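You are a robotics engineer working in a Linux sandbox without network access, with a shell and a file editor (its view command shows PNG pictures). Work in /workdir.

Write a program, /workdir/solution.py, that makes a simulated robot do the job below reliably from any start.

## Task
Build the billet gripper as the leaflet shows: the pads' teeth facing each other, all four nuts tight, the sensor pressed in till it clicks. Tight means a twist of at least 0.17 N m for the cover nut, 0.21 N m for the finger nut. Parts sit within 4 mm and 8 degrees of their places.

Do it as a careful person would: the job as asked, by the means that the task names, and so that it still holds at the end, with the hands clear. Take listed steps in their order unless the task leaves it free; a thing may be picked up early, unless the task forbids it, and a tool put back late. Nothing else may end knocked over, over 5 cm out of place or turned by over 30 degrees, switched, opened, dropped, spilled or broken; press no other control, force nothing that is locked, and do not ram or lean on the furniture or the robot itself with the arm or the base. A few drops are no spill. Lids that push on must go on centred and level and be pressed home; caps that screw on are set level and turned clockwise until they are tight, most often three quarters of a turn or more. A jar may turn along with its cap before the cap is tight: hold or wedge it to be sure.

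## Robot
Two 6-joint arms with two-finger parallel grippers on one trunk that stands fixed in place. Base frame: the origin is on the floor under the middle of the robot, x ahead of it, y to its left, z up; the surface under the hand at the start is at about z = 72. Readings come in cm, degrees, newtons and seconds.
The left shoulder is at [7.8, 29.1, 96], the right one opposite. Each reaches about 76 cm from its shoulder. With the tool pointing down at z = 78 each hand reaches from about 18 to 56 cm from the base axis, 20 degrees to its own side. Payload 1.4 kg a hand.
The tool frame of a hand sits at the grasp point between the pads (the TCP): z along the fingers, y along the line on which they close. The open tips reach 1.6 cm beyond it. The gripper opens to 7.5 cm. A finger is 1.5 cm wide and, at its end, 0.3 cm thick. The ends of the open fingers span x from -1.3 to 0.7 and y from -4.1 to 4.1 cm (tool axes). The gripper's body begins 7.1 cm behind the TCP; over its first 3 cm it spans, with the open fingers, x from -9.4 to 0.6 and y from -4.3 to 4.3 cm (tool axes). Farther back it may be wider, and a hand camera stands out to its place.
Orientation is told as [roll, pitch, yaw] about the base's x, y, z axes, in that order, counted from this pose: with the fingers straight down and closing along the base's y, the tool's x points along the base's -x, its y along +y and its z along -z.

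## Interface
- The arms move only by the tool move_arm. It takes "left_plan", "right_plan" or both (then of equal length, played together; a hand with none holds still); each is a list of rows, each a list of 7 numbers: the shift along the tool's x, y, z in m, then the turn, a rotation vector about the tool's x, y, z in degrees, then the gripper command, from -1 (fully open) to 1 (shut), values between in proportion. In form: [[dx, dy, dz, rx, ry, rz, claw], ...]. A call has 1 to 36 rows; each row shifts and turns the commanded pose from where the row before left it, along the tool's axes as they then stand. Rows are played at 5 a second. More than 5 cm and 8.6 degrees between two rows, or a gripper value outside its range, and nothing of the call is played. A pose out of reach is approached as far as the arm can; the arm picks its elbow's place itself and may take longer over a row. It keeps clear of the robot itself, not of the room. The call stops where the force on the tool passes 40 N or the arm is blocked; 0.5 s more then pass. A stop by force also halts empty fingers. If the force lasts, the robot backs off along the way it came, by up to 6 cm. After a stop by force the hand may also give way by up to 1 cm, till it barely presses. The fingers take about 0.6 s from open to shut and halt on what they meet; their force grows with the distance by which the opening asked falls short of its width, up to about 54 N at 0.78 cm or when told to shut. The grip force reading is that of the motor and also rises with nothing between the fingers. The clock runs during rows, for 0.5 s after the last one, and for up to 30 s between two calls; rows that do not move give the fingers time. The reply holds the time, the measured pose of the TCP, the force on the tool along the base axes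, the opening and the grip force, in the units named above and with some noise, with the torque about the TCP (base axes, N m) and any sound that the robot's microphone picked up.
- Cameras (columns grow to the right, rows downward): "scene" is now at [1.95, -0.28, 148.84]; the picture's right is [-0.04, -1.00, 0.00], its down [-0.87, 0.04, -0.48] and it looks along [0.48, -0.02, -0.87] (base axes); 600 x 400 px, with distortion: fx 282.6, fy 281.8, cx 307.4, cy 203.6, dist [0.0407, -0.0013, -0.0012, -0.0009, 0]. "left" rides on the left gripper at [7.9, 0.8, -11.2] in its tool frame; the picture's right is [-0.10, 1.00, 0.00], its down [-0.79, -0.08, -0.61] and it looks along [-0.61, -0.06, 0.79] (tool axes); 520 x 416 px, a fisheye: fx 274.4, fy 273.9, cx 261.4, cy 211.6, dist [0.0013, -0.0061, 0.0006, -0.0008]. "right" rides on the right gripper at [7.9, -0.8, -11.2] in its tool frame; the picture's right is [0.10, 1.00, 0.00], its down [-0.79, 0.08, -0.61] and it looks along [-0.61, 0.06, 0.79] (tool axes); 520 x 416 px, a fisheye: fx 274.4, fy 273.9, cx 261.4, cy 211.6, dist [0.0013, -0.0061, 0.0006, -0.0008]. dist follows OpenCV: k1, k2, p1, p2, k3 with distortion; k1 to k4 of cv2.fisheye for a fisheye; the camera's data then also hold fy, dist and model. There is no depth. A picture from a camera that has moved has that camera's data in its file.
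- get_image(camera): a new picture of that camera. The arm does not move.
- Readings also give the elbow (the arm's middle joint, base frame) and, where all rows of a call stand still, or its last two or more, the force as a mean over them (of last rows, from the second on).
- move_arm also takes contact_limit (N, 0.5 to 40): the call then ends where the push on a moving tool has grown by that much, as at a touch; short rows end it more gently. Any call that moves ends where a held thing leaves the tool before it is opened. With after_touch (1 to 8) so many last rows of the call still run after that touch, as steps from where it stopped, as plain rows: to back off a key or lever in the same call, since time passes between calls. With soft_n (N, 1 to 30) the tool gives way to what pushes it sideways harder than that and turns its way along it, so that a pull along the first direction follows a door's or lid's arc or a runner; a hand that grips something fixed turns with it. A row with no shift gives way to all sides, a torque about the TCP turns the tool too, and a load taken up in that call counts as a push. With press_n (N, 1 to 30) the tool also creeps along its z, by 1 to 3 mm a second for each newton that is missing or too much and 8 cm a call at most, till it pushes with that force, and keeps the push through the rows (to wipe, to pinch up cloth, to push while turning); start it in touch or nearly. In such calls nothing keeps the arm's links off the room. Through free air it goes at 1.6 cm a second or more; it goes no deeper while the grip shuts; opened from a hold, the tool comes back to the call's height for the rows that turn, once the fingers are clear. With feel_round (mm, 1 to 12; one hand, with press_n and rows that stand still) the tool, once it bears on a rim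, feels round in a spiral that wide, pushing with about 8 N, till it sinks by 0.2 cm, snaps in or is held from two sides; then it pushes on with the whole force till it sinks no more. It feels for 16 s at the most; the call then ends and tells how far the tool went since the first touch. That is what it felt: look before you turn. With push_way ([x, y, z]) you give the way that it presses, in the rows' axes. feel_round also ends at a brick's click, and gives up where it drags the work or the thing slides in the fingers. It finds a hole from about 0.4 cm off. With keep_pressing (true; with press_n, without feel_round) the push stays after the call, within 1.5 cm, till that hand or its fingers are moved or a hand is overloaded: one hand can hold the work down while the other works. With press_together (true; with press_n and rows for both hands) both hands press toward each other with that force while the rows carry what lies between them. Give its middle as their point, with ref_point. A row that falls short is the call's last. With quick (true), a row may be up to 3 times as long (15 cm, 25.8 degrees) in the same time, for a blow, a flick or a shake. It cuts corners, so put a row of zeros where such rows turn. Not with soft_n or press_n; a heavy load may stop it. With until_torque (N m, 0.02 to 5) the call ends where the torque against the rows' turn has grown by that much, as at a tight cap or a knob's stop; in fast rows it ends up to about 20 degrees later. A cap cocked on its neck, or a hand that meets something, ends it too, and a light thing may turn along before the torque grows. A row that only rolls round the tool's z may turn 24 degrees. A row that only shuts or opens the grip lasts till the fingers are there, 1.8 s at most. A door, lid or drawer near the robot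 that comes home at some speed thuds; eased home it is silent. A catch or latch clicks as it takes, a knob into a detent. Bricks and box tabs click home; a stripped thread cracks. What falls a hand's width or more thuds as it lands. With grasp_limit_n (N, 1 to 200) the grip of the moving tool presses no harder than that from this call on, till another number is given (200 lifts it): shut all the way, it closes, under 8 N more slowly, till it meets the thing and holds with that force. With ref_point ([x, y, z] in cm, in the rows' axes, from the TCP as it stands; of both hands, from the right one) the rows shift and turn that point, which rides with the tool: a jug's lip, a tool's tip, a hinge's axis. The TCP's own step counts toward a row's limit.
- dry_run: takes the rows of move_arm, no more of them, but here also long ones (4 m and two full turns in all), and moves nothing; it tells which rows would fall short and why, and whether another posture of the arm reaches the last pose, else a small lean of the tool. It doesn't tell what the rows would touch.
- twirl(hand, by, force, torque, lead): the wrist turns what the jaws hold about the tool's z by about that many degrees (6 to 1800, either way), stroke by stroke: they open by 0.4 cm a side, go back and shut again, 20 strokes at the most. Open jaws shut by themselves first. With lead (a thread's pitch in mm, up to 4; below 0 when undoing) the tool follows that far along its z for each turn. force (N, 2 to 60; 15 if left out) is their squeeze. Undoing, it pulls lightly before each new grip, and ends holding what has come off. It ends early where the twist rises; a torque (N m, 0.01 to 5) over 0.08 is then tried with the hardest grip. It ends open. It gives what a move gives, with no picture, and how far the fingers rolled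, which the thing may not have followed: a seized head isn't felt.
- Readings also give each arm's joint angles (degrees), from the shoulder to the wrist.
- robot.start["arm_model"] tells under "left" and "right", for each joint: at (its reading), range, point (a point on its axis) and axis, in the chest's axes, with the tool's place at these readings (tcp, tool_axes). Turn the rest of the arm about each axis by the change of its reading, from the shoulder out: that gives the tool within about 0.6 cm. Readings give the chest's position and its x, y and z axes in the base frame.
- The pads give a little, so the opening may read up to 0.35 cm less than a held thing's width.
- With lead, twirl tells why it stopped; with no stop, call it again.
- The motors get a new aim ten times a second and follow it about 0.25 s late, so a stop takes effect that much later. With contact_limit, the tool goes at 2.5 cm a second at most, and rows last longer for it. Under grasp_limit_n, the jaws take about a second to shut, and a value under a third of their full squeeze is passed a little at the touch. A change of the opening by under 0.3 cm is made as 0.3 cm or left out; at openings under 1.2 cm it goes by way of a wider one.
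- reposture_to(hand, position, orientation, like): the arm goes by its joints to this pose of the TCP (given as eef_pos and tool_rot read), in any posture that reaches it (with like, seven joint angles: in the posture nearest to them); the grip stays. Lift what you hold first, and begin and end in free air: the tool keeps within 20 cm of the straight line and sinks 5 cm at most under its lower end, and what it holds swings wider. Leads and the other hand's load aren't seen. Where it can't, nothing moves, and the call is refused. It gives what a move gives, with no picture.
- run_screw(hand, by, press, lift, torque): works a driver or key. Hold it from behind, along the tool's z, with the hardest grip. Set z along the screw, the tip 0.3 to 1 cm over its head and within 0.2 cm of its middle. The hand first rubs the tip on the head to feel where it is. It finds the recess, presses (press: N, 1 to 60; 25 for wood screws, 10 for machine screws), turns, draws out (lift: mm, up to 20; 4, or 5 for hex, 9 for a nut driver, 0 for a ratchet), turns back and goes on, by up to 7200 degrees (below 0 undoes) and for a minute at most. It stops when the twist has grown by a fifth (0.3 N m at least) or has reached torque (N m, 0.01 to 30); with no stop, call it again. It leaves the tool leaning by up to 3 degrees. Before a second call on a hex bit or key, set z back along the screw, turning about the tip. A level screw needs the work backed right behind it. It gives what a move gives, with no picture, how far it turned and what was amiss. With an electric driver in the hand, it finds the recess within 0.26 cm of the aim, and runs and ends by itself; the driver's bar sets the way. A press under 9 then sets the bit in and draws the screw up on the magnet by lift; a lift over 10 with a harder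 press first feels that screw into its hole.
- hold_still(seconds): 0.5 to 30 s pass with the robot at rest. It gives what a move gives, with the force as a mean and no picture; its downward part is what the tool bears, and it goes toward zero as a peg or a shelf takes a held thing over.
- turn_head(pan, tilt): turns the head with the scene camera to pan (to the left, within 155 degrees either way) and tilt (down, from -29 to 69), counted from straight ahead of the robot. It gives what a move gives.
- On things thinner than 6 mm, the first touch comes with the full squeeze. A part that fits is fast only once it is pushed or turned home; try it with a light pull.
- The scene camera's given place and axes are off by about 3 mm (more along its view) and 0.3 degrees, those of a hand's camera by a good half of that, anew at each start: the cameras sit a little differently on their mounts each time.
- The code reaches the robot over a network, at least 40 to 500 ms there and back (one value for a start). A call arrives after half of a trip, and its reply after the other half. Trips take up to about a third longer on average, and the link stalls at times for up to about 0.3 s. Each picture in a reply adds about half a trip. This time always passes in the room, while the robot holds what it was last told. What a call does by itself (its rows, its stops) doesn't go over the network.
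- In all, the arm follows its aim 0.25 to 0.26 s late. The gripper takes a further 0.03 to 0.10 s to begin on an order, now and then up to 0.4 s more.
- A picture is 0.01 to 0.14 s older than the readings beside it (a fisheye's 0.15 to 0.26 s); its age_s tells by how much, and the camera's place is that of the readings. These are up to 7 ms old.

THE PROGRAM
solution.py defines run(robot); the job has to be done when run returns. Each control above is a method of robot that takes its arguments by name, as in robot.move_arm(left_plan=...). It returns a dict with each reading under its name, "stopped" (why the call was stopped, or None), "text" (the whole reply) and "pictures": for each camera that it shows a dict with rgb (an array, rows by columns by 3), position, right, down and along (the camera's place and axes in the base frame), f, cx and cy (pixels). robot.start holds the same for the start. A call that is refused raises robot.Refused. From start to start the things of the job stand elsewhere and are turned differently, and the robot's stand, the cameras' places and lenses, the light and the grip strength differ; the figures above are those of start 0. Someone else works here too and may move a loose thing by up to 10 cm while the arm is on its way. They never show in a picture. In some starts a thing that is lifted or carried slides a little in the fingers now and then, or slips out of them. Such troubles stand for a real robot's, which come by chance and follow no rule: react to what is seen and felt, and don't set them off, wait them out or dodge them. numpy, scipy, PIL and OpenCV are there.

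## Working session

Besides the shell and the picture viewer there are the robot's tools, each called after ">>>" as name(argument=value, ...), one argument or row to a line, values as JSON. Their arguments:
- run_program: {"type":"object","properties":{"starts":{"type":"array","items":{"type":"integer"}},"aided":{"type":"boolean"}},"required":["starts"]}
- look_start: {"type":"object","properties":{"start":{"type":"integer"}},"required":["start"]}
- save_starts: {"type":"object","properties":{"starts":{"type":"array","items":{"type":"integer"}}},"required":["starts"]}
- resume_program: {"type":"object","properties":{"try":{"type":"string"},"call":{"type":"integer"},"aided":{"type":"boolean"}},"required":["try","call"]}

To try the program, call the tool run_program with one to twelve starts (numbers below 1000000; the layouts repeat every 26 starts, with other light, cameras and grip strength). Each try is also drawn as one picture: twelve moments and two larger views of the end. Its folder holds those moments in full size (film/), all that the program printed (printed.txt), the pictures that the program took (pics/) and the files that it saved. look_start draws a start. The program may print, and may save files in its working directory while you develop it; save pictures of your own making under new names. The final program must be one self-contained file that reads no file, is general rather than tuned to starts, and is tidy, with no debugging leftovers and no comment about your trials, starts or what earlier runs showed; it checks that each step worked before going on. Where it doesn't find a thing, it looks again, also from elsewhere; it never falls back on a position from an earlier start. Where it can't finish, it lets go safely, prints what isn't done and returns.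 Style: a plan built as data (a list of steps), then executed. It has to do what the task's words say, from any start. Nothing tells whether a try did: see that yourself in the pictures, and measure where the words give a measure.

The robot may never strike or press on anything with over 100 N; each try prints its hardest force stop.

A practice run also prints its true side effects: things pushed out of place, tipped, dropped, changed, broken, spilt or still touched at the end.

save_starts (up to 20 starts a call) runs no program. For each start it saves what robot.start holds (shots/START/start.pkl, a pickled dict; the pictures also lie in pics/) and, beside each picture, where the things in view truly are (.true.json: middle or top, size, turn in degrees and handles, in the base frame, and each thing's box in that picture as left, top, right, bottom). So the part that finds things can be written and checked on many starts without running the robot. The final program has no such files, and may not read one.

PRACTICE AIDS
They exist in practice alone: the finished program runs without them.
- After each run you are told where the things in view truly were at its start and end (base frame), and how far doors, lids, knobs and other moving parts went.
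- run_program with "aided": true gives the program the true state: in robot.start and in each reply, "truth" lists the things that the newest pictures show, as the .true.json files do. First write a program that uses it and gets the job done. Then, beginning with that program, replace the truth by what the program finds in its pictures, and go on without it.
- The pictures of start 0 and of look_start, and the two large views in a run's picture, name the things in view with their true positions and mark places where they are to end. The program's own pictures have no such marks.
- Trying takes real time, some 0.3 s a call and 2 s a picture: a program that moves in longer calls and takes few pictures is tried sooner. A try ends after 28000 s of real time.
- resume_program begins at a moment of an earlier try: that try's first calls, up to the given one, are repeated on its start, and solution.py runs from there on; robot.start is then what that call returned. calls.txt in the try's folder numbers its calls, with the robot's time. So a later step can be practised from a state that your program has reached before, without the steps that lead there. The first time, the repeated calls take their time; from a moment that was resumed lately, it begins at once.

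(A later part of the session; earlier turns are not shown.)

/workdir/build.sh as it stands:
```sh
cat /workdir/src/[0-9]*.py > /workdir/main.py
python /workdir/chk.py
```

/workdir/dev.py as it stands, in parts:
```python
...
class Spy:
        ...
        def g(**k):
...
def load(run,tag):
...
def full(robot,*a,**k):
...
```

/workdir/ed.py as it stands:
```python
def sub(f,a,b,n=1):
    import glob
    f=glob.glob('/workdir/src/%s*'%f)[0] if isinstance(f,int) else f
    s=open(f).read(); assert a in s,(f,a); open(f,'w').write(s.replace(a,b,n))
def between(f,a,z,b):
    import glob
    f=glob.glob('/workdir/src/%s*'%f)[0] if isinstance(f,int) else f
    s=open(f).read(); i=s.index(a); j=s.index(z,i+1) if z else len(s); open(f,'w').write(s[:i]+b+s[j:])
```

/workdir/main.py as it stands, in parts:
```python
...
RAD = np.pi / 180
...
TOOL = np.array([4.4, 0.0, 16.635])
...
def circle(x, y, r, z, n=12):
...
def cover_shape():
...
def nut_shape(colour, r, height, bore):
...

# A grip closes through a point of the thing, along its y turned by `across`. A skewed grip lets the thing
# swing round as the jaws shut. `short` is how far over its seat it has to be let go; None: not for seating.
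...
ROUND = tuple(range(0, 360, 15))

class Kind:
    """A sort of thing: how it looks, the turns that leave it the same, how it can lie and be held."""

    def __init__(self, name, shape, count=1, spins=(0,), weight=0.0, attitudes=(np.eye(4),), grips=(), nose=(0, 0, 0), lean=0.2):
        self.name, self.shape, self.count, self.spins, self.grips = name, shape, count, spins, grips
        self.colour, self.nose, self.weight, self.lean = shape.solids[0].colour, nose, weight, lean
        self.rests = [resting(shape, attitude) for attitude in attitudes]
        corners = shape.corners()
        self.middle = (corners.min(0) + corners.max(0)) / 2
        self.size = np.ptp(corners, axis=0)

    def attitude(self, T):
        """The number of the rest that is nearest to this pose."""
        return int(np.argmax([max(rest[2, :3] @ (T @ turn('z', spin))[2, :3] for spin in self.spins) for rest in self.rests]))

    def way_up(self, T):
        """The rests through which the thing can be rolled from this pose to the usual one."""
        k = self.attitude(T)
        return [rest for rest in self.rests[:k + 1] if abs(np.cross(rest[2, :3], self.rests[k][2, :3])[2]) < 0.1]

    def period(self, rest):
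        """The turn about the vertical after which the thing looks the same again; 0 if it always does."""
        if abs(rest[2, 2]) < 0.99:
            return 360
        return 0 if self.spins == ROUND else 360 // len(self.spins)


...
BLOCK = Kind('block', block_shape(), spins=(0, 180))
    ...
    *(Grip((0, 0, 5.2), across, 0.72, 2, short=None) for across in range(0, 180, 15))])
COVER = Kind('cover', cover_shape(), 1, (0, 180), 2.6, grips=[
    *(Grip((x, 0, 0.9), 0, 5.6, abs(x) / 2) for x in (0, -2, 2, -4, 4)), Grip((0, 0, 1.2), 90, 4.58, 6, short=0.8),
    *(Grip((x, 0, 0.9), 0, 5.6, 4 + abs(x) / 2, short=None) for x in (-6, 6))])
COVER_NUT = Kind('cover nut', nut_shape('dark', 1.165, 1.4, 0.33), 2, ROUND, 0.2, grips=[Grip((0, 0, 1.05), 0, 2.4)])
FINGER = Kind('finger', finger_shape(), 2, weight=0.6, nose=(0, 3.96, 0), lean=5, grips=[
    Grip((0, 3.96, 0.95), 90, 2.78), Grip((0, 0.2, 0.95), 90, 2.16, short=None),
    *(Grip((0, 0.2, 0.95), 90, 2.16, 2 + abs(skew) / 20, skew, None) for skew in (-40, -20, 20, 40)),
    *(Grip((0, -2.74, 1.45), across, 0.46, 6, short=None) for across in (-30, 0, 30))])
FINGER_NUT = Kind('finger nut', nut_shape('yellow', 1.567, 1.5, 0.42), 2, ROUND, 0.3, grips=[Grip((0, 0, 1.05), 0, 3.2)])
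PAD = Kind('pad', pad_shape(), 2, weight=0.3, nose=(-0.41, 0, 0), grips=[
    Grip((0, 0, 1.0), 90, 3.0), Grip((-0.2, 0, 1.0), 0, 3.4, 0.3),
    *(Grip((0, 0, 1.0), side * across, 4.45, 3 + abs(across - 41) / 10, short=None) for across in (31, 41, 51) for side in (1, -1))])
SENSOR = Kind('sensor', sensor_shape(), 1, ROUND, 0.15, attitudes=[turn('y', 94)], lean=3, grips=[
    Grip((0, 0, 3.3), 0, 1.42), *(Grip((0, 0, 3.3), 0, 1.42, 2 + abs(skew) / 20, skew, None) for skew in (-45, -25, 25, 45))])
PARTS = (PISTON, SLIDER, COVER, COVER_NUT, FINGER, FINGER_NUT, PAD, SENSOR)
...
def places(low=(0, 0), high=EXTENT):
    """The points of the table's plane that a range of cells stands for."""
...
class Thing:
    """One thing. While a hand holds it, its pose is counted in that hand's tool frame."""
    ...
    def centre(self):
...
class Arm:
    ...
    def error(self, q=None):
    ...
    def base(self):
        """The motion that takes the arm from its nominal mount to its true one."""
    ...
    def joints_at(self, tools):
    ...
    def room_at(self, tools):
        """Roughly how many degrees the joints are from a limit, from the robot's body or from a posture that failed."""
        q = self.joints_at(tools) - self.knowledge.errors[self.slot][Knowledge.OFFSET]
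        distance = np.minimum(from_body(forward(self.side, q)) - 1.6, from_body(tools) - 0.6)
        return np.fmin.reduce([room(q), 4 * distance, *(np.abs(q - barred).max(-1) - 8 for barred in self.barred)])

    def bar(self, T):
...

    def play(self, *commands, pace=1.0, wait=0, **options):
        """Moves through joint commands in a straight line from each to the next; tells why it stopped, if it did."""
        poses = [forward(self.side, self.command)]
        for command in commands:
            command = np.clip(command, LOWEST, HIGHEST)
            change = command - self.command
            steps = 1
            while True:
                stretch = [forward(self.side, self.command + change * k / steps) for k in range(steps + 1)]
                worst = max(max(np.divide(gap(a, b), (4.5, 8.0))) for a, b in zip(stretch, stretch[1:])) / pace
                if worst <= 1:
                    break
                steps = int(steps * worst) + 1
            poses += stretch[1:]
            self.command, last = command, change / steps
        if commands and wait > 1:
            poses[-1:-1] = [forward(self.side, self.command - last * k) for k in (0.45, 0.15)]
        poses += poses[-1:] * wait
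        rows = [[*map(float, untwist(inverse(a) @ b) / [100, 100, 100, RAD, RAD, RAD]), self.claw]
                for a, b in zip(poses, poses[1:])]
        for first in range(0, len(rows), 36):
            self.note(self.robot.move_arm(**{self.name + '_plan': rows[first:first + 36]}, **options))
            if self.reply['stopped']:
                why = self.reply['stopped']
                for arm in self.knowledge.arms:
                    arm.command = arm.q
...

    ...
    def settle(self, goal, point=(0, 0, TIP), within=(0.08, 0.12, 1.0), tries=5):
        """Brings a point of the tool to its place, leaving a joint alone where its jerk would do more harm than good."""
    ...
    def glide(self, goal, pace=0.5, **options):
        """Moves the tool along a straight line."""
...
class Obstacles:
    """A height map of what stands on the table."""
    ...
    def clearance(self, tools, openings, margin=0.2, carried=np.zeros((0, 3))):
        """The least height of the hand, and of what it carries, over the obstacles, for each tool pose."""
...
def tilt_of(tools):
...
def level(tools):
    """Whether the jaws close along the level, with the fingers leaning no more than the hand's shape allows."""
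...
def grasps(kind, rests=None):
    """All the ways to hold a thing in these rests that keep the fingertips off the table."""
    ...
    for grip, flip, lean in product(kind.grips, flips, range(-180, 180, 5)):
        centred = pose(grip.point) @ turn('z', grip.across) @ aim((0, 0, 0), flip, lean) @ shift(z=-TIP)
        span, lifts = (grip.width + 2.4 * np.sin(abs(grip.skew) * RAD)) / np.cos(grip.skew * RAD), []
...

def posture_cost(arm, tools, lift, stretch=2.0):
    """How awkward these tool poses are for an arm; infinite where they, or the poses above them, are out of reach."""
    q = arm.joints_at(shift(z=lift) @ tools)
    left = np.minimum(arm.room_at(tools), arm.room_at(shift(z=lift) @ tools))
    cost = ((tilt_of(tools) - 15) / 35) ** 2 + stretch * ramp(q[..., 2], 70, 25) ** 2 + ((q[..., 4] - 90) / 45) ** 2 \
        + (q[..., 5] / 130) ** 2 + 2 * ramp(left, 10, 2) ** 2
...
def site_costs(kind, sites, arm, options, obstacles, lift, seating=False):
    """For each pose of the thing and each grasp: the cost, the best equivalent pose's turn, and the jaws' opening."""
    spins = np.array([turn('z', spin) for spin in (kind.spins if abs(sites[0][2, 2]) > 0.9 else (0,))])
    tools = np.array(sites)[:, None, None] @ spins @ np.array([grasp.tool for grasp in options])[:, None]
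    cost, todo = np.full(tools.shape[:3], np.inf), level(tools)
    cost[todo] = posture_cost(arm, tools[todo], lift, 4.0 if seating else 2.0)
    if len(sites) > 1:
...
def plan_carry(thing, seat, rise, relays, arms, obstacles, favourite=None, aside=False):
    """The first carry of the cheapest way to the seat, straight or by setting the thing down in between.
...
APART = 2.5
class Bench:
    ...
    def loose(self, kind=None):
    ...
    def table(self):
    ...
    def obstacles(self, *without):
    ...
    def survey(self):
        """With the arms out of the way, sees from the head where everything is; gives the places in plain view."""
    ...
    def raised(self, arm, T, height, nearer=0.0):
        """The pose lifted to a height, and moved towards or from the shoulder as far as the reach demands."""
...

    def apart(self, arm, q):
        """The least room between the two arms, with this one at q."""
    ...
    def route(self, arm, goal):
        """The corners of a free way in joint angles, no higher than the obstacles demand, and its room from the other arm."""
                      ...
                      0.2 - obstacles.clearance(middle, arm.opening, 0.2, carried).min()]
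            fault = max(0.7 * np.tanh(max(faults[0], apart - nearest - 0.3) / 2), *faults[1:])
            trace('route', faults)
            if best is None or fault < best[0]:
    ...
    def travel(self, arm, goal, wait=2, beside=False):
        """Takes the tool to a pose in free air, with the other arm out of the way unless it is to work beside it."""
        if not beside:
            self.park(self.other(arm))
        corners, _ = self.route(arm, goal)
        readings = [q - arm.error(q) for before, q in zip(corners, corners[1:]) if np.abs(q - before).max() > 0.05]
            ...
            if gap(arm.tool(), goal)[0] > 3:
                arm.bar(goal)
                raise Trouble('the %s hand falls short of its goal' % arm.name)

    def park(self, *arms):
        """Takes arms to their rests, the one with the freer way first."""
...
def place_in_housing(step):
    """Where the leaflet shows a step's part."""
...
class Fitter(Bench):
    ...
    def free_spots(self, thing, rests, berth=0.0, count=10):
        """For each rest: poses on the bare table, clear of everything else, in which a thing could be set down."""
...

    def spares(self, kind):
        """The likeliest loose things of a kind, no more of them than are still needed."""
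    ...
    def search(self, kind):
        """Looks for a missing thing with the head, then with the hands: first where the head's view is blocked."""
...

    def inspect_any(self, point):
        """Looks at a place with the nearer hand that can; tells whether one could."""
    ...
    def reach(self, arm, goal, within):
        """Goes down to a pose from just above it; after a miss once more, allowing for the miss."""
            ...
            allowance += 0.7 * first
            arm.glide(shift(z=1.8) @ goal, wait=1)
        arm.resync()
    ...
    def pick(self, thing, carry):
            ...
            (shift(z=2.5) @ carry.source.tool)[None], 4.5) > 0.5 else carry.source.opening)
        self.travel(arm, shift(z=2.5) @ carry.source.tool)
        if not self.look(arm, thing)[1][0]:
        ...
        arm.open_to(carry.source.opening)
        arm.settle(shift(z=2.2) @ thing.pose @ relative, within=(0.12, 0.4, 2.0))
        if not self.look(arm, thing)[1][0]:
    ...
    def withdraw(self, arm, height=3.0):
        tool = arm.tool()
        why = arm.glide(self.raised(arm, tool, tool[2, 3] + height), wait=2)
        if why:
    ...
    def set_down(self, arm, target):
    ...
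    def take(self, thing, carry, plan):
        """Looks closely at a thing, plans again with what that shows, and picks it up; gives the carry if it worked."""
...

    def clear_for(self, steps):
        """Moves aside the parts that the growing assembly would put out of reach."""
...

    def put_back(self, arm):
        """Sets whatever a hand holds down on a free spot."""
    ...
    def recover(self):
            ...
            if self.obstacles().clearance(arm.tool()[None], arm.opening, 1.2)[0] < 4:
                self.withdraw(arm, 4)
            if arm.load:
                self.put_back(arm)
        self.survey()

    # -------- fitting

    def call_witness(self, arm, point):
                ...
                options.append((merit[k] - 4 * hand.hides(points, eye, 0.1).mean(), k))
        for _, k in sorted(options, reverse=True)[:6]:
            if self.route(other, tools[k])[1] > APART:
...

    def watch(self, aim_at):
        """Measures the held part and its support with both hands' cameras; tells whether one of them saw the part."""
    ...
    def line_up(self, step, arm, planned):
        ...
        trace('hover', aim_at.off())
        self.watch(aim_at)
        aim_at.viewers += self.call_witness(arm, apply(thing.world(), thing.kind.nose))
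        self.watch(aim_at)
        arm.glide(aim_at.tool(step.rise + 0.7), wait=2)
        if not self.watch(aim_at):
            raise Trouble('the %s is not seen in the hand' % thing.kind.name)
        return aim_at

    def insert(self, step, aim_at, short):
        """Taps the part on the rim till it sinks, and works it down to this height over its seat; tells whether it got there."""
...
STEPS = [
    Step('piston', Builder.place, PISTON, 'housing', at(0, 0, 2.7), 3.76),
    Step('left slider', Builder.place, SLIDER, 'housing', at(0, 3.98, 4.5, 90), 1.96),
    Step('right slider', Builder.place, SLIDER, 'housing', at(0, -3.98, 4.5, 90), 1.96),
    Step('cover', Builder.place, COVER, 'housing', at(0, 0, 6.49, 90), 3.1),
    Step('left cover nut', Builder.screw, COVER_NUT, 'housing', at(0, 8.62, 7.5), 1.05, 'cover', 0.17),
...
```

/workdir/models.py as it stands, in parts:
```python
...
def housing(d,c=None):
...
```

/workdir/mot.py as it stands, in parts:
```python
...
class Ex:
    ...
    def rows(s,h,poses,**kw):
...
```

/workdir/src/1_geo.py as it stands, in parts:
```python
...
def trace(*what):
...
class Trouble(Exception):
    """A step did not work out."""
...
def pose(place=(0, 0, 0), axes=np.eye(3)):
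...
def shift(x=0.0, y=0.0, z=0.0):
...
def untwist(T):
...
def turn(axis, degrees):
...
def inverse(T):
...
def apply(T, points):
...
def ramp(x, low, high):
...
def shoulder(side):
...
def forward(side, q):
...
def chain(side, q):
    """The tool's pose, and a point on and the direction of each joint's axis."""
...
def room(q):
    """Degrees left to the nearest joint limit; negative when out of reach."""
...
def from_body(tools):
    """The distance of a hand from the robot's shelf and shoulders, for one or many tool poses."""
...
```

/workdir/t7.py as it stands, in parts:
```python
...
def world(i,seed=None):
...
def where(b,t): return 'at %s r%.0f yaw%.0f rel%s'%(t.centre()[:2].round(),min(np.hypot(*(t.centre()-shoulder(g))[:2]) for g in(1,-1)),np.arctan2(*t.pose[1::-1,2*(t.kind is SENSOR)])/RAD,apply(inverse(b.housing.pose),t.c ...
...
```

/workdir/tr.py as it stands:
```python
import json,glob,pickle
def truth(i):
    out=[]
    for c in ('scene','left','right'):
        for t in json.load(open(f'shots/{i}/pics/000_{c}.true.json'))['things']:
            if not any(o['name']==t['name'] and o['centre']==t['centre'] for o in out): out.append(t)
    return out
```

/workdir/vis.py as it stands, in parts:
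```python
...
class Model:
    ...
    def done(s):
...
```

```bash
cd /workdir; cat > a16.py <<'E'
from dev import *
import re
out=pickle.load(open('runs/052_start0/dry.pkl','rb'))
def segs(side,q):
    tool,points,_=chain(side,q); e=np.vstack([points[1:5], apply(tool, [(-4.4, 0, -8), (0, 0, 0), (7.9, 0, -11.2)])])
    return np.linspace(e[[0,1,2,3,4,4]],e[[1,2,3,4,5,6]],8)
def dist(side,qa,qw):
    a,c=segs(side,qa),segs(-side,qw); return np.linalg.norm(a[:,:,None,None]-c[None,None],axis=-1)
rad=np.linspace(np.array([6,6,5,4.5,6,6]),np.array([6,5,4.5,6,4.3,3]),8)
hit=[];free=[]
for side,qa,QW,t in out:
    m=re.search(r'row (\d+): the arm would meet the other arm',t)
    first=re.search(r'row (\d+)',t)
    if m and int(m[1])>11 and m[1]==first[1]: k=int(m[1])-1; hit.append((side,qa,(QW[k]+QW[k-1])/2)); free+=[(side,qa,q) for q in QW[10:k]]
    elif not first: free+=[(side,qa,q) for q in QW[10:]]
print(len(hit),len(free)); R=[]
for h in hit:
    d=dist(*h); g=d-rad[:,:,None,None]-rad; i=np.unravel_index(g.argmin(),g.shape); R.append((round(g.min(),1),int(i[1]),int(i[0]),int(i[3]),int(i[2])))
print(' '.join('%s:%d.%d-%d.%d'%r for r in sorted(R)))
F=np.array([(dist(*h)-rad[:,:,None,None]-rad).min() for h in free]); print(np.percentile(F,[0,.5,1,2,5]))
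pickle.dump((hit,free),open('hf.pkl','wb'))
E
python a16.py
```

```text
184 5253
-8.1:5.7-4.1 -8.0:4.0-4.2 -7.4:4.0-4.2 -6.7:4.0-4.1 -5.8:4.1-4.0 -5.8:4.1-4.5 -5.7:3.5-5.7 -5.2:4.0-4.1 -5.2:5.6-5.7 -5.1:4.0-4.2 -5.1:4.0-4.2 -4.9:3.4-5.7 -4.8:4.0-4.4 -4.8:4.0-5.3 -4.7:3.4-5.6 -4.7:4.0-4.5 -4.7:4.0-4.6 -4.6:4.0-4.3 -4.5:4.0-4.3 -4.4:4.0-4.2 -4.4:4.0-5.3 -4.3:4.0-4.0 -4.3:4.0-4.7 -4.3:4.0-4.7 -4.3:5.7-4.0 -4.3:5.7-4.4 -4.2:3.5-5.7 -4.2:4.0-4.1 -4.1:4.0-4.0 -4.0:4.0-4.1 -4.0:4.0-4.4 -4.0:5.7-5.4 -3.9:4.0-4.7 -3.8:4.0-4.3 -3.8:4.0-4.7 -3.8:4.0-5.3 -3.6:3.1-5.7 -3.6:4.0-4.0 -3.6:4.0-4.7 -3.5:4.0-4.3 -3.3:4.0-4.0 -3.3:4.0-4.0 -3.2:3.4-5.7 -3.2:4.0-4.0 -3.1:4.0-4.5 -3.0:3.3-5.5 -3.0:3.5-4.7 -3.0:4.0-4.0 -3.0:4.0-4.3 -3.0:4.0-4.5 -2.9:4.0-4.5 -2.8:5.3-4.0 -2.8:5.6-4.5 -2.7:4.0-4.0 -2.7:4.0-4.3 -2.6:4.0-4.5 -2.6:4.0-4.7 -2.4:4.0-4.0 -2.4:4.0-4.3 -2.4:4.0-4.5 -2.3:3.4-5.7 -2.3:4.0-5.2 -2.3:4.2-4.7 -2.2:5.7-4.4 -2.1:4.0-4.0 -2.1:4.0-4.7 -2.1:4.0-4.7 -2.1:5.4-4.7 -2.1:5.6-5.7 -2.0:3.6-4.0 -1.7:3.2-5.6 -1.7:4.1-5.2 -1.6:3.5-4.0 -1.6:3.5-4.7 -1.6:3.6-4.1 -1.5:4.0-4.0 -1.5:4.0-4.2 -1.5:4.0-4.4 -1.4:3.5-5.4 -1.3:5.6-4.7 -1.1:2.1-5.7 -1.1:3.3-5.7 -0.9:4.0-4.0 -0.7:2.1-4.0 -0.7:2.4-5.7 -0.7:3.6-5.2 -0.6:3.4-4.0 -0.6:4.0-4.0 -0.5:3.0-5.3 -0.5:4.0-4.6 -0.4:4.0-4.5 -0.3:3.6-5.4 -0.3:4.0-4.0 -0.3:5.1-4.2 -0.2:2.5-4.0 -0.2:3.3-5.4 -0.2:4.0-4.7 -0.1:5.4-4.5 0.0:4.0-4.6 0.0:5.1-4.5 0.1:2.1-4.0 0.1:3.3-4.0 0.1:4.0-4.1 0.1:5.3-4.3 0.2:2.0-3.4 0.2:4.0-4.5 0.4:2.0-4.0 0.4:3.5-5.4 0.4:4.0-4.0 0.4:4.0-4.6 0.5:2.1-3.0 0.5:3.4-4.0 0.5:3.6-4.0 0.5:4.0-4.7 0.6:2.2-4.0 0.6:2.2-5.3 0.7:1.4-4.0 0.7:4.0-4.7 0.7:5.2-4.0 0.7:5.2-4.7 0.7:5.7-5.4 0.8:3.6-4.0 0.8:4.0-4.0 0.9:2.0-4.0 0.9:4.0-4.5 1.0:2.1-4.0 1.0:3.1-5.5 1.0:4.0-4.0 1.1:3.2-4.0 1.1:4.0-4.7 1.1:4.0-4.7 1.2:3.3-4.7 1.3:2.0-5.7 1.3:5.1-3.5 1.5:3.6-5.4 1.6:2.4-4.0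 1.7:3.6-4.0 1.8:3.1-4.0 1.8:4.0-4.7 2.0:3.6-4.0 2.0:3.6-4.3 2.0:4.0-4.7 2.1:2.0-3.3 2.1:2.0-4.0 2.1:2.1-5.2 2.1:3.4-4.5 2.1:3.6-4.7 2.2:3.1-4.0 2.2:3.5-4.0 2.2:4.0-4.3 2.2:4.0-4.7 2.3:3.3-4.0 2.4:3.0-3.5 2.4:3.4-4.0 2.5:3.2-4.6 2.7:2.0-2.5 2.7:3.6-4.4 2.8:2.4-5.5 2.8:3.3-4.0 3.0:2.1-4.0 3.0:3.5-4.0 3.1:4.0-4.7 3.2:2.0-3.3 3.2:2.2-4.0 3.2:2.3-2.6 3.3:4.0-4.5 3.4:3.4-4.1 3.5:2.0-3.1 3.6:2.5-5.7 3.6:3.5-4.4 3.7:3.5-5.1 3.9:3.0-4.3 4.1:2.1-3.4 4.5:4.0-4.4 4.8:3.3-4.0 4.8:3.5-4.6 5.0:2.3-4.0 5.1:2.4-4.0 5.1:3.0-4.2 5.3:2.0-3.2 5.3:3.2-4.0 5.3:4.0-4.7 5.5:3.3-4.4 6.3:2.4-4.0
[-7.75 -5.26 -4.22 -3.04 -1.31]
```

```bash
cd /workdir; cat > t26.py <<'E'
from t7 import *
np.set_printoptions(precision=1,suppress=True,linewidth=200)
G={k:grasps(k) for k in PARTS}
for i in map(int,sys.argv[1:]):
    b=world(i); K=b.knowledge; e0=K.errors.copy()
    for t in b.loose():
        if t.kind is BLOCK: continue
        k=max(j for j,s in enumerate(STEPS) if s.kind is t.kind); later=[s.kind for s in STEPS[k:]]+[BLOCK]
        coming=[Thing(s.kind,b.housing.pose@place_in_housing(s),None) for s in STEPS[:k]]
        late=Obstacles([b.housing]+coming+[o for o in b.loose() if o is not t and o.kind in later and o.kind is not t.kind],b.wall,b.table()); bare=Obstacles([b.housing]+b.loose(BLOCK),b.wall,b.table()); out=[]
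        for f in (-1.7,0,1.7):
            K.errors[:]=e0
            for a in b.arms: K.errors[a.slot][:6]+=f*K.LINKED[0,:6]; K.errors[a.slot][30:33]+=f*K.LINKED[0,6:]
            out.append([min(site_costs(t.kind,[t.pose],a,G[t.kind],o,2.5)[0].min() for a in b.arms) for o in (late,bare)])
        out=np.array(out).T
        if out.max()>4.5: print(i,t.kind.name,where(b,t),'late',out[0],'bare',out[1],flush=True)
E
(python t26.py $(seq 0 12) > o1.txt &  python t26.py $(seq 13 25) > o2.txt; wait); cat o1.txt o2.txt
```

```text
3 slider at [72. -1.] r72 yaw99 rel[16. -5.] late [6.9 3.9 3.4] bare [6.9 3.9 3.4]
6 sensor at [ 76. -16.] r71 yaw-107 rel[ 25. -24.] late [inf inf 4.4] bare [inf inf 4.4]
12 sensor at [ 73. -26.] r68 yaw-44 rel[ 23. -35.] late [4.6 3.7 3.3] bare [4.6 3.7 3.3]
15 slider at [75. -6.] r73 yaw-64 rel[ 24. -20.] late [4.9 4.  2.6] bare [4.9 4.  2.6]
15 finger nut at [58.  8.] r57 yaw38 rel[ 7. -6.] late [inf inf 2.5] bare [inf 1.3 0.5]
18 finger nut at [54. -2.] r55 yaw55 rel[-7. -1.] late [inf inf inf] bare [0.7 0.6 0.5]
18 cover nut at [ 70. -12.] r67 yaw-66 rel[ 10. -11.] late [inf 3.1 1.9] bare [inf 3.1 1.9]
20 pad at [43.  1.] r47 yaw-94 rel[-8. -3.] late [inf inf inf] bare [0.2 0.3 0.3]
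24 cover nut at [61.  0.] r62 yaw-79 rel[10. -4.] late [inf 5.3 3.7] bare [inf 1.9 1.3]
25 cover at [67. -6.] r66 yaw70 rel[10. 14.] late [inf 5.  3.6] bare [inf 5.  3.6]
25 pad at [ 18. -34.] r13 yaw92 rel[ -4. -41.] late [inf inf inf] bare [inf inf inf]
25 cover nut at [ 17. -23.] r13 yaw163 rel[-12. -34.] late [2.7 3.8 inf] bare [2.7 3.8 inf]
```

```bash
cd /workdir; cat > t27.py <<'E'
from t7 import *
np.set_printoptions(precision=1,suppress=True,linewidth=200)
def explore(i,kind,xy,f,show=3):
    b=world(i); K=b.knowledge
    for a in b.arms: K.errors[a.slot][:6]+=f*K.LINKED[0,:6]; K.errors[a.slot][30:33]+=f*K.LINKED[0,6:]
    t=min(b.loose(kind),key=lambda t:np.linalg.norm(t.centre()[:2]-xy)); ob=Obstacles([b.housing]+b.loose(BLOCK),b.wall,b.table()); out=[]
    for a in b.arms:
      for g in grasps(kind):
        for spin in (range(0,360,5) if kind.spins==ROUND and kind is not SENSOR else kind.spins if kind is not SENSOR else (0,)):
            T=t.pose@turn('z',spin)@g.tool; q=a.joints_at(T)
            w=apply(inverse(a.base())@T,-TOOL)-shoulder(a.side); 
            if not level(T): continue
            r=min(a.room_at(T),a.room_at(shift(z=2.5)@T)); cl=[ob.clearance(T[None],g.span+s,m)[0] for s,m in ((.9,.2),(.45,0))]
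            # shortfall in reach
            short=0
            if r<-80:
                u=(shoulder(a.side)-T[:3,3])*[1,1,0]; u/=np.linalg.norm(u)
                short=next((d for d in np.arange(.25,4,.25) if a.room_at(pose(u*d)@T)>2),9); r=2
            out.append((short+max(0,2-r)/4+max(0,.05-cl[0]),a.name[0],g.grip[:2],g.grip.skew,'tilt %.0f hd %.0f'%(tilt_of(T),np.arctan2(-T[1,0],-T[0,0])/RAD),'short',short,'room %.1f body %.1f'%(room(q),from_body(T)),'clear',np.array(cl),q.round()))
    print(i,kind.name,f)
    for o in sorted(out,key=lambda o:o[0])[:show]: print('   %.2f'%o[0],*o[1:])
if __name__=='__main__':
  for c in ((25,PAD,(18,-34),0),(25,PAD,(18,-34),1.7),(25,COVER_NUT,(17,-23),1.7),(25,COVER,(67,-6),-1.7),(24,COVER_NUT,(61,0),-1.7),(18,COVER_NUT,(70,-12),-1.7),(15,FINGER_NUT,(58,8),-1.7),(6,SENSOR,(76,-16),0)): explore(*c)
E
python t27.py
```

```text
25 pad 0
   0.75 r ((0, 0, 1.0), 51) 0 tilt -40 hd -37 short 0 room 40.4 body 2.3 clear [0.3 0.3] [-29.  51. 122.  48.  85.   7.]
   0.75 r ((0, 0, 1.0), 90) 0 tilt -20 hd 2 short 0 room 33.7 body 1.5 clear [-0.2  0.1] [ -9.  32. 141.  27.  94. -11.]
   0.83 r ((0, 0, 1.0), 90) 0 tilt -25 hd 2 short 0 room 38.5 body 1.8 clear [-0.6 -0.5] [ -9.  36. 137.  32.  95. -10.]
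25 pad 1.7
   1.11 r ((0, 0, 1.0), 51) 0 tilt -40 hd -37 short 0 room 42.3 body 2.3 clear [0.3 0.3] [-30.  49. 126.  46.  86.   5.]
   1.41 r ((0, 0, 1.0), 51) 0 tilt -35 hd -37 short 0 room 44.6 body 1.8 clear [0.3 0.3] [-30.  44. 130.  41.  86.   6.]
   1.62 r ((0, 0, 1.0), 90) 0 tilt -20 hd 2 short 0 room 29.8 body 1.5 clear [-0.2  0.1] [-10.  29. 145.  26.  94. -11.]
25 cover nut 1.7
   0.33 r ((0, 0, 1.05), 0) 0 tilt -40 hd 8 short 0 room 42.0 body 3.6 clear [0.3 0.3] [ 20.  49. 125.  46.  82.   9.]
   0.42 r ((0, 0, 1.05), 0) 0 tilt -40 hd 13 short 0 room 41.4 body 3.5 clear [0.3 0.3] [ 22.  49. 124.  47.  84.   7.]
   0.51 r ((0, 0, 1.05), 0) 0 tilt -40 hd 18 short 0 room 40.9 body 3.3 clear [0.3 0.3] [ 25.  49. 124.  47.  85.   5.]
25 cover -1.7
   0.00 r ((-6, 0, 0.9), 0) 0 tilt 55 hd 70 short 0 room 11.4 body 42.6 clear [0. 0.] [  8.  87.  28.  31.  44. -47.]
   0.50 r ((-4, 0, 0.9), 0) 0 tilt 55 hd 70 short 0.5 room -90.0 body 43.3 clear [0. 0.] [ 10.  nan  nan  nan  44. -45.]
   0.75 r ((-6, 0, 0.9), 0) 0 tilt 50 hd 70 short 0.75 room -90.0 body 42.7 clear [0.3 0.3] [  9.  nan  nan  nan  48. -49.]
24 cover nut -1.7
   0.01 l ((0, 0, 1.05), 0) 0 tilt 40 hd -4 short 0 room 25.7 body 29.8 clear [0. 0.] [ 31.  77.  43.  24. 107.  22.]
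   0.01 l ((0, 0, 1.05), 0) 0 tilt 40 hd 1 short 0 room 20.8 body 29.8 clear [0. 0.] [ 32.  80.  38.  28. 110.  26.]
   0.01 r ((0, 0, 1.05), 0) 0 tilt 40 hd -4 short 0 room 7.7 body 29.8 clear [0. 0.] [ 33.  86.  25.  36. 112.  30.]
18 cover nut -1.7
   0.00 r ((0, 0, 1.05), 0) 0 tilt 55 hd 44 short 0 room 19.8 body 42.5 clear [0.2 0.2] [  9.  85.  37.  10.  62. -21.]
   0.00 r ((0, 0, 1.05), 0) 0 tilt 55 hd 49 short 0 room 7.8 body 43.4 clear [0.2 0.2] [  9.  90.  25.  18.  58. -26.]
   0.35 r ((0, 0, 1.05), 0) 0 tilt 50 hd 39 short 0 room 9.5 body 41.6 clear [-0.3 -0.3] [ 11.  88.  26.  20.  69. -19.]
15 finger nut -1.7
   0.00 l ((0, 0, 1.05), 0) 0 tilt 25 hd -2 short 0 room 25.0 body 28.9 clear [0.4 0.4] [23. 75. 42. 40. 99. 19.]
   0.21 l ((0, 0, 1.05), 0) 0 tilt 25 hd -7 short 0 room 26.6 body 28.8 clear [-0.2  0.4] [23. 74. 44. 39. 96. 15.]
   0.21 l ((0, 0, 1.05), 0) 0 tilt 25 hd 3 short 0 room 22.9 body 28.9 clear [-0.2  0.4] [ 24.  76.  40.  42. 101.  24.]
6 sensor 0
   0.50 r ((0, 0, 3.3), 0) -45 tilt 54 hd 28 short 0.5 room -90.0 body 45.2 clear [0.3 0.3] [  8.  nan  nan  nan  74. -12.]
   1.20 r ((0, 0, 3.3), 0) -45 tilt 59 hd 28 short 0 room 18.3 body 45.3 clear [-1.2 -1.2] [  8.  87.  35.   1.  73. -11.]
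   2.00 r ((0, 0, 3.3), 0) -45 tilt 49 hd 28 short 2.0 room -90.0 body 45.3 clear [0.3 0.3] [  8.  nan  nan  nan  75. -13.]
```

```bash
cd /workdir; cat > e1.py <<'E'
from ed import *
between(2,'# A grip closes through','class Kind','''# A grip closes through a point of the thing, along its y turned by `across`, or along its z if `endwise`. A skewed grip lets
# the thing swing round as the jaws shut. `short` is how far over its seat it has to be let go; None: not for seating.
Grip = namedtuple('Grip', 'point across width cost skew short endwise', defaults=(0, 0, 0, False))
ROUND = tuple(range(0, 360, 15))


def edge_grips(x, y, z, across, width, cost=4):
    """Grips to either side of the middle, for a thing at the limit of the reach."""
    return [Grip((side * x, side * y, z), across, width, cost, short=None) for side in (1, -1)]


''')
between(2,'COVER = Kind(','FINGER = Kind(','''COVER = Kind('cover', cover_shape(), 1, (0, 180), 2.6, grips=[
    *(Grip((x, 0, 0.9), 0, 5.6, abs(x) / 2) for x in (0, -2, 2, -4, 4)), Grip((0, 0, 1.2), 90, 4.58, 6, short=0.8),
    *edge_grips(6, 0, 1.05, 0, 5.6, 7), *edge_grips(7.5, 0, 1.05, 0, 5.6, 12)])
COVER_NUT = Kind('cover nut', nut_shape('dark', 1.165, 1.4, 0.33), 2, ROUND, 0.2, grips=[
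    Grip((0, 0, 1.05), 0, 2.4), *edge_grips(0.6, 0, 1.25, 0, 2.4)])
''')
sub(2,"ROUND, 0.3, grips=[Grip((0, 0, 1.05), 0, 3.2)])","ROUND, 0.3, grips=[\n    Grip((0, 0, 1.05), 0, 3.2), *edge_grips(0.7, 0, 1.3, 0, 3.2)])")
sub(2,"Grip((-0.2, 0, 1.0), 0, 3.4, 0.3),","Grip((-0.2, 0, 1.0), 0, 3.4, 0.3), *edge_grips(0, 1.4, 1.4, 90, 3.0), *edge_grips(1.2, 0, 1.4, 0, 3.4),")
sub(2,"for skew in (-45, -25, 25, 45))])","for skew in (-45, -25, 25, 45)),\n    *(Grip((-0.2, y, 2.55), 0, 5.0, 5 + abs(skew) / 10, skew, None, True) for y in (0.4, -0.4) for skew in (-24, -12, 0, 12, 24))])")
sub(5,"pose(grip.point) @ turn('z', grip.across) @ aim","pose(grip.point) @ turn('z', grip.across) @ turn('x', 90 * grip.endwise) @ aim")
sub(5,"""    spins = np.array([turn('z', spin) for spin in (kind.spins if abs(sites[0][2, 2]) > 0.9 else (0,))])
""","""    spins = range(0, 360, 5) if kind.spins == ROUND and len(sites) == 1 and not seating else kind.spins
    spins = turn('z', np.array(spins if abs(sites[0][2, 2]) > 0.9 else [0]))
""")
# rows and dry runs
sub(4,"""        rows = [[*map(float, untwist(inverse(a) @ b) / [100, 100, 100, RAD, RAD, RAD]), self.claw]
                for a, b in zip(poses, poses[1:])]
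""","""        rows = self.rows(poses)
""")
sub(4,"    def play(self,","""    def rows(self, poses):
        return [[*map(float, untwist(inverse(a) @ b) / [100, 100, 100, RAD, RAD, RAD]), self.claw] for a, b in zip(poses, poses[1:])]

    def gets_past(self, corners):
        \"\"\"Whether the robot would let this arm go through these true joint angles, for all the other arm.\"\"\"
        corners = np.array([self.command] + [q - self.error(q) for q in corners])
        along = np.r_[0, np.cumsum(np.abs(np.diff(corners, axis=0)) @ [3, 3, 2, 1, 1, 1] + 1)]
        way = np.array([np.interp(np.linspace(0, along[-1], 37), along, angles) for angles in corners.T]).T
        return 'other arm' not in self.robot.dry_run(**{self.name + '_plan': self.rows(forward(self.side, way))})['text']

    def play(self,""")
sub(6,"""            fault = max(0.7 * np.tanh(max(faults[0], apart - nearest - 0.3) / 2), *faults[1:])
""","""            if nearest < 10 and max(faults[1:]) < 0.8 and not arm.gets_past(corners[1:]):
                nearest = -np.inf
            fault = max(0.7 * np.tanh(max(faults[0], apart - nearest - 0.3) / 2), *faults[1:])
""")
sub(6,"""                arm.bar(goal)
                raise Trouble('the %s hand falls short""","""                if not beside:
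                    arm.bar(goal)
                raise Trouble('the %s hand falls short""")
between(7,"        for _, k in sorted(options, reverse=True)[:6]:","    def watch","""        for _, k in sorted(options, reverse=True)[:8]:
            if self.route(other, tools[k])[1] > APART:
                self.travel(other, tools[k], beside=True)
                return [other]
        return []

""")
sub(7,"""        self.watch(aim_at)
        arm.glide(aim_at.tool(step.rise + 0.7), wait=2)
""","""        self.watch(aim_at)
        spare = [aim_at.tool(height, x, y) for height in (step.rise + 1, -1) for x, y, _ in circle(0, 0, 1.5, 0, 4)]
        spare = [q for q in arm.joints_at(np.array(spare)) if np.isfinite(q).all()]
        if aim_at.viewers[1:] and not arm.gets_past(spare):
            trace('witness goes')
            self.park(aim_at.viewers.pop())
        arm.glide(aim_at.tool(step.rise + 0.7), wait=2)
""")
sub(7,"""                self.withdraw(arm, 4)
            if arm.load:
                self.put_back(arm)
        self.survey()""","""                self.withdraw(arm, 4)
        if all(arm.out() for arm in self.arms):
            self.park(*self.arms)
        for arm in self.arms:
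            if arm.load:
                self.put_back(arm)
        self.survey()""")
between(7,"    def spares(self","    def inspect_any",'''    def needed(self, kind):
        return kind.count - sum(thing.kind is kind for thing in self.built.values())

    def spares(self, kind):
        """The likeliest loose things of a kind, no more of them than are still needed."""
        return sorted(self.loose(kind), key=lambda thing: -thing.score)[:self.needed(kind)]

    def choose(self, step):
        self.search(step.kind, 1)
        carries = [(thing, self.plan(thing, step)) for thing in self.spares(step.kind)]
        carries = [(thing, carry) for thing, carry in carries if carry]
        if not carries:
            for thing in self.spares(step.kind):
                self.inspect_any(thing.centre())
            self.search(step.kind, self.needed(step.kind))
            raise Trouble('no %s is within reach' % step.kind.name)
        return min(carries, key=lambda pair: pair[1].cost)

    def search(self, kind, count):
        """Looks for missing things with the head, then with the hands: first where the head's view is blocked."""
        if len(self.spares(kind)) >= count:
            return
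        hidden = self.allowed & ~self.survey()
        points = places()[::32, ::32][self.allowed[::32, ::32]]
        dark = cv2.GaussianBlur(hidden.astype(np.float32), (0, 0), 20)[::32, ::32][self.allowed[::32, ::32]]
        merit = np.minimum(dark, 0.15) - np.linalg.norm(points - self.housing.centre(), axis=1) / 200
        if kind in self.last_seen:
            merit += 0.5 * ramp(np.linalg.norm((points - self.last_seen[kind])[:, :2], axis=1), 25, 0)
        while len(self.spares(kind)) < count and np.isfinite(merit.max()):
            point = points[merit.argmax()]
            merit[np.linalg.norm(points - point, axis=1) < (13 if self.inspect_any(point) else 1)] = -np.inf
        if not self.spares(kind):
            raise Trouble('no %s is to be seen' % kind.name)

''')
between(7,"    def clear_for(self","    def put_back",'''    def hemmed_in(self, kind, earlier):
        """The spare parts near the housing that would be hard to reach once these steps are done."""
        coming = [Thing(step.kind, self.housing.pose @ place_in_housing(step), None) for step in earlier]
        later = Obstacles([self.housing] + coming, self.wall, self.table())
        return [thing for thing in self.spares(kind)
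                if np.linalg.norm(thing.centre() - self.housing.centre()) < 22 + kind.size.max() / 2
                and min(site_costs(kind, [thing.pose], arm, grasps(kind), later, 2.5)[0].min() for arm in self.arms) > 3]

    def clear_for(self, steps):
        """Finds all the parts, and moves aside those that the growing assembly would put out of reach."""
        for k, step in enumerate(steps):
            if step.kind in (later.kind for later in steps[k + 1:]):
                continue
            self.search(step.kind, step.kind.count)
            for _ in range(4 if k else 0):
                for thing in self.hemmed_in(step.kind, steps[:k])[-1:]:
                    def plan(favourite=None):
                        return plan_carry(thing, self.housing.pose @ place_in_housing(step), step.rise,
                                          self.free_spots(thing, thing.kind.way_up(thing.pose), 6), self.arms,
                                          self.obstacles(thing), favourite, aside=True)

                    carry = plan()
                    if not carry:
                        self.inspect_any(thing.centre())
                    elif carry := self.take(thing, carry, plan):
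                        self.set_down(carry.arm, carry.target)

''')
E
python e1.py; sh build.sh; (python t26.py 3 6 12 15 > o1.txt &  python t26.py 18 20 24 25 > o2.txt; wait); cat o1.txt o2.txt
```

```text
3 slider at [72. -1.] r72 yaw99 rel[16. -5.] late [6.9 3.9 3.4] bare [6.9 3.9 3.4]
6 sensor at [ 76. -16.] r71 yaw-107 rel[ 25. -24.] late [inf inf 4.4] bare [inf inf 4.4]
12 sensor at [ 73. -26.] r68 yaw-44 rel[ 23. -35.] late [4.6 3.7 3.3] bare [4.6 3.7 3.3]
15 slider at [75. -6.] r73 yaw-64 rel[ 24. -20.] late [4.9 4.  2.6] bare [4.9 4.  2.6]
15 finger nut at [58.  8.] r57 yaw38 rel[ 7. -6.] late [inf inf 2.5] bare [1.4 0.9 0.5]
18 finger nut at [54. -2.] r55 yaw55 rel[-7. -1.] late [inf inf inf] bare [0.4 0.3 0.2]
20 pad at [43.  1.] r47 yaw-94 rel[-8. -3.] late [inf inf inf] bare [0.2 0.3 0.3]
24 cover nut at [61.  0.] r62 yaw-79 rel[10. -4.] late [inf 5.3 3.4] bare [3.9 1.9 1.3]
25 cover at [67. -6.] r66 yaw70 rel[10. 14.] late [7.6 5.  3.6] bare [7.6 5.  3.6]
25 pad at [ 18. -34.] r13 yaw92 rel[ -4. -41.] late [5.2 inf inf] bare [5.2 inf inf]
25 cover nut at [ 17. -23.] r13 yaw163 rel[-12. -34.] late [2.3 3.8 6.7] bare [2.3 3.8 6.7]
```

```bash
cd /workdir; python - <<'E'
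from t27 import *
for c in ((25,PAD,(18,-34),0),(25,PAD,(18,-34),1.7),(6,SENSOR,(76,-16),0),(6,SENSOR,(76,-16),-1.7)): explore(*c,5)
print(len([g for g in grasps(SENSOR) if g.grip.endwise]), SENSOR.rests[0])
E
```

```text
25 pad 0
   0.22 r ((0, 1.4, 1.4), 90) 0 tilt -25 hd 2 short 0 room 34.9 body 2.2 clear [0.3 0.4] [ -9.  34. 140.  31.  95. -10.]
   0.38 r ((0, -1.4, 1.4), 90) 0 tilt -20 hd 2 short 0 room 37.1 body 1.9 clear [-0.2 -0.1] [ -9.  32. 138.  30.  94. -10.]
   0.41 r ((0, 1.4, 1.4), 90) 0 tilt -30 hd 2 short 0 room 39.6 body 2.4 clear [-0.4 -0.2] [ -9.  39. 135.  36.  95.  -9.]
   0.55 r ((0, -1.4, 1.4), 90) 0 tilt -15 hd 2 short 0 room 32.3 body 1.4 clear [0.1 0.3] [ -9.  27. 143.  25.  93. -11.]
   0.57 r ((0, -1.4, 1.4), 90) 0 tilt -25 hd 2 short 0 room 41.9 body 2.5 clear [-0.5  0.7] [ -8.  37. 133.  35.  94.  -9.]
25 pad 1.7
   0.69 r ((0, 1.4, 1.4), 90) 0 tilt -25 hd 2 short 0 room 31.0 body 2.2 clear [0.3 0.4] [-10.  32. 144.  29.  95. -11.]
   0.92 r ((0, 1.4, 1.4), 90) 0 tilt -30 hd 2 short 0 room 35.6 body 2.4 clear [-0.4 -0.2] [-10.  37. 139.  34.  96. -10.]
   1.11 r ((0, 0, 1.0), 51) 0 tilt -40 hd -37 short 0 room 42.3 body 2.3 clear [0.3 0.3] [-30.  49. 126.  46.  86.   5.]
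   1.16 r ((0, -1.4, 1.4), 90) 0 tilt -30 hd 2 short 0 room 42.5 body 3.4 clear [-0.8  0.7] [ -8.  39. 132.  38.  95.  -9.]
   1.19 r ((0, -1.4, 1.4), 90) 0 tilt -35 hd 2 short 0 room 44.7 body 4.4 clear [-1.1  0.7] [ -8.  44. 128.  43.  96.  -8.]
6 sensor 0
   0.01 r ((-0.2, -0.4, 2.55), 0) 12 tilt 55 hd -11 short 0 room 8.2 body 43.8 clear [0. 0.] [ 14.  90.  25.  11. 103.  15.]
   0.01 r ((-0.2, -0.4, 2.55), 0) 24 tilt 55 hd 1 short 0 room 15.1 body 43.8 clear [0. 0.] [12. 87. 32.  6. 92.  6.]
   0.26 r ((-0.2, 0.4, 2.55), 0) 24 tilt 55 hd 1 short 0.25 room -90.0 body 44.5 clear [0. 0.] [12. nan nan nan 91.  6.]
   0.50 r ((0, 0, 3.3), 0) -45 tilt 54 hd 28 short 0.5 room -90.0 body 45.2 clear [0.3 0.3] [  8.  nan  nan  nan  74. -12.]
   0.51 r ((-0.2, 0.4, 2.55), 0) 12 tilt 55 hd -11 short 0.5 room -90.0 body 44.5 clear [0. 0.] [ 14.  nan  nan  nan 103.  14.]
6 sensor -1.7
   1.26 r ((-0.2, -0.4, 2.55), 0) 24 tilt 55 hd 1 short 1.25 room -90.0 body 43.8 clear [0. 0.] [12. nan nan nan 91.  6.]
   1.45 r ((-0.2, -0.4, 2.55), 0) 24 tilt 60 hd 0 short 0 room 9.8 body 43.9 clear [-1.4 -1.4] [12. 92. 27.  2. 92.  6.]
   1.51 r ((-0.2, -0.4, 2.55), 0) 12 tilt 55 hd -11 short 1.5 room -90.0 body 43.8 clear [0. 0.] [ 14.  nan  nan  nan 103.  15.]
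   1.70 r ((-0.2, -0.4, 2.55), 0) 12 tilt 60 hd -12 short 0.25 room -90.0 body 43.9 clear [-1.4 -1.4] [ 15.  nan  nan  nan 105.  14.]
   1.76 r ((-0.2, 0.4, 2.55), 0) 24 tilt 55 hd 1 short 1.75 room -90.0 body 44.5 clear [0. 0.] [11. nan nan nan 91.  6.]
480 [[-0.1  0.   1.  -2.5]
 [ 0.   1.   0.   0. ]
 [-1.   0.  -0.1  1. ]
 [ 0.   0.   0.   1. ]]
```

```bash
cd /workdir; cat > e1.py <<'E'
from ed import *
sub(2,"Grip((-0.2, y, 2.55)","Grip((-0.35, y, 2.55)")
sub(4,"np.fmin.reduce([room(q), 4 * distance,","np.fmin.reduce([room(q), 1 + 4 * distance,")
sub(5,'''def posture_cost(arm, tools, lift, stretch=2.0):
    """How awkward these tool poses are for an arm; infinite where they, or the poses above them, are out of reach."""
    q = arm.joints_at(shift(z=lift) @ tools)
    left = np.minimum(arm.room_at(tools), arm.room_at(shift(z=lift) @ tools))
''','''def posture_cost(arm, tools, lift, stretch=2.0, ahead=0.0):
    """How awkward these tool poses are for an arm; infinite where they, or the poses above them, are out of reach.
    Close to the body, the pose above may lie so far ahead."""
    q = arm.joints_at(shift(z=lift) @ tools)
    left = np.minimum(arm.room_at(tools), np.max([arm.room_at(shift(x, 0, lift) @ tools) for x in {0, ahead}], 0))
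''')
sub(5,"lift, 4.0 if seating else 2.0)","lift, 4.0 if seating else 2.0, 1.5 * loose)")
sub(5,"    spins = range(0, 360, 5) if kind.spins == ROUND and len(sites) == 1 and not seating else kind.spins\n","    loose = len(sites) == 1 and not seating\n    spins = range(0, 360, 5) if kind.spins == ROUND and loose else kind.spins\n")
sub(6,"    def apart(self","""    def over(self, arm, T, height):
        return self.raised(arm, T, T[2, 3] + height)

    def apart(self""")
sub(7,"arm.glide(shift(z=1.8) @ goal, wait=1)","arm.glide(self.over(arm, goal, 1.8), wait=1)")
sub(7,"self.travel(arm, shift(z=2.5) @ carry.source.tool)","self.travel(arm, self.over(arm, carry.source.tool, 2.5))")
sub(7,"arm.settle(shift(z=2.2) @ thing.pose @ relative,","arm.settle(self.over(arm, thing.pose @ relative, 2.2),")
sub(7,"""        tool = arm.tool()
        why = arm.glide(self.raised(arm, tool, tool[2, 3] + height), wait=2)""","""        why = arm.glide(self.over(arm, arm.tool(), height), wait=2)""")
E
python e1.py; sh build.sh; (python t26.py 6 > o1.txt &  python t26.py 25 > o2.txt; wait); cat o1.txt o2.txt
cat > solution.py <<'E'
import sys; sys.path.insert(0,"/workdir")
from dev import *
def run(robot): full(robot)
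E
rm -rf runs/0[0-3]*/pics runs/0[0-3]*/m; df -h . | tail -1
```

```text
6 sensor at [ 76. -16.] r71 yaw-107 rel[ 25. -24.] late [inf 6.2 4.4] bare [inf 6.2 4.4]
25 cover at [67. -6.] r66 yaw70 rel[10. 14.] late [7.6 5.  3.6] bare [7.6 5.  3.6]
25 pad at [ 18. -34.] r13 yaw92 rel[ -4. -41.] late [2.9 4.9 inf] bare [2.9 4.9 inf]
25 cover nut at [ 17. -23.] r13 yaw163 rel[-12. -34.] late [1.8 2.6 6. ] bare [1.8 2.6 6. ]
/dev/vda        252G  4.1G   78G   6% /
```

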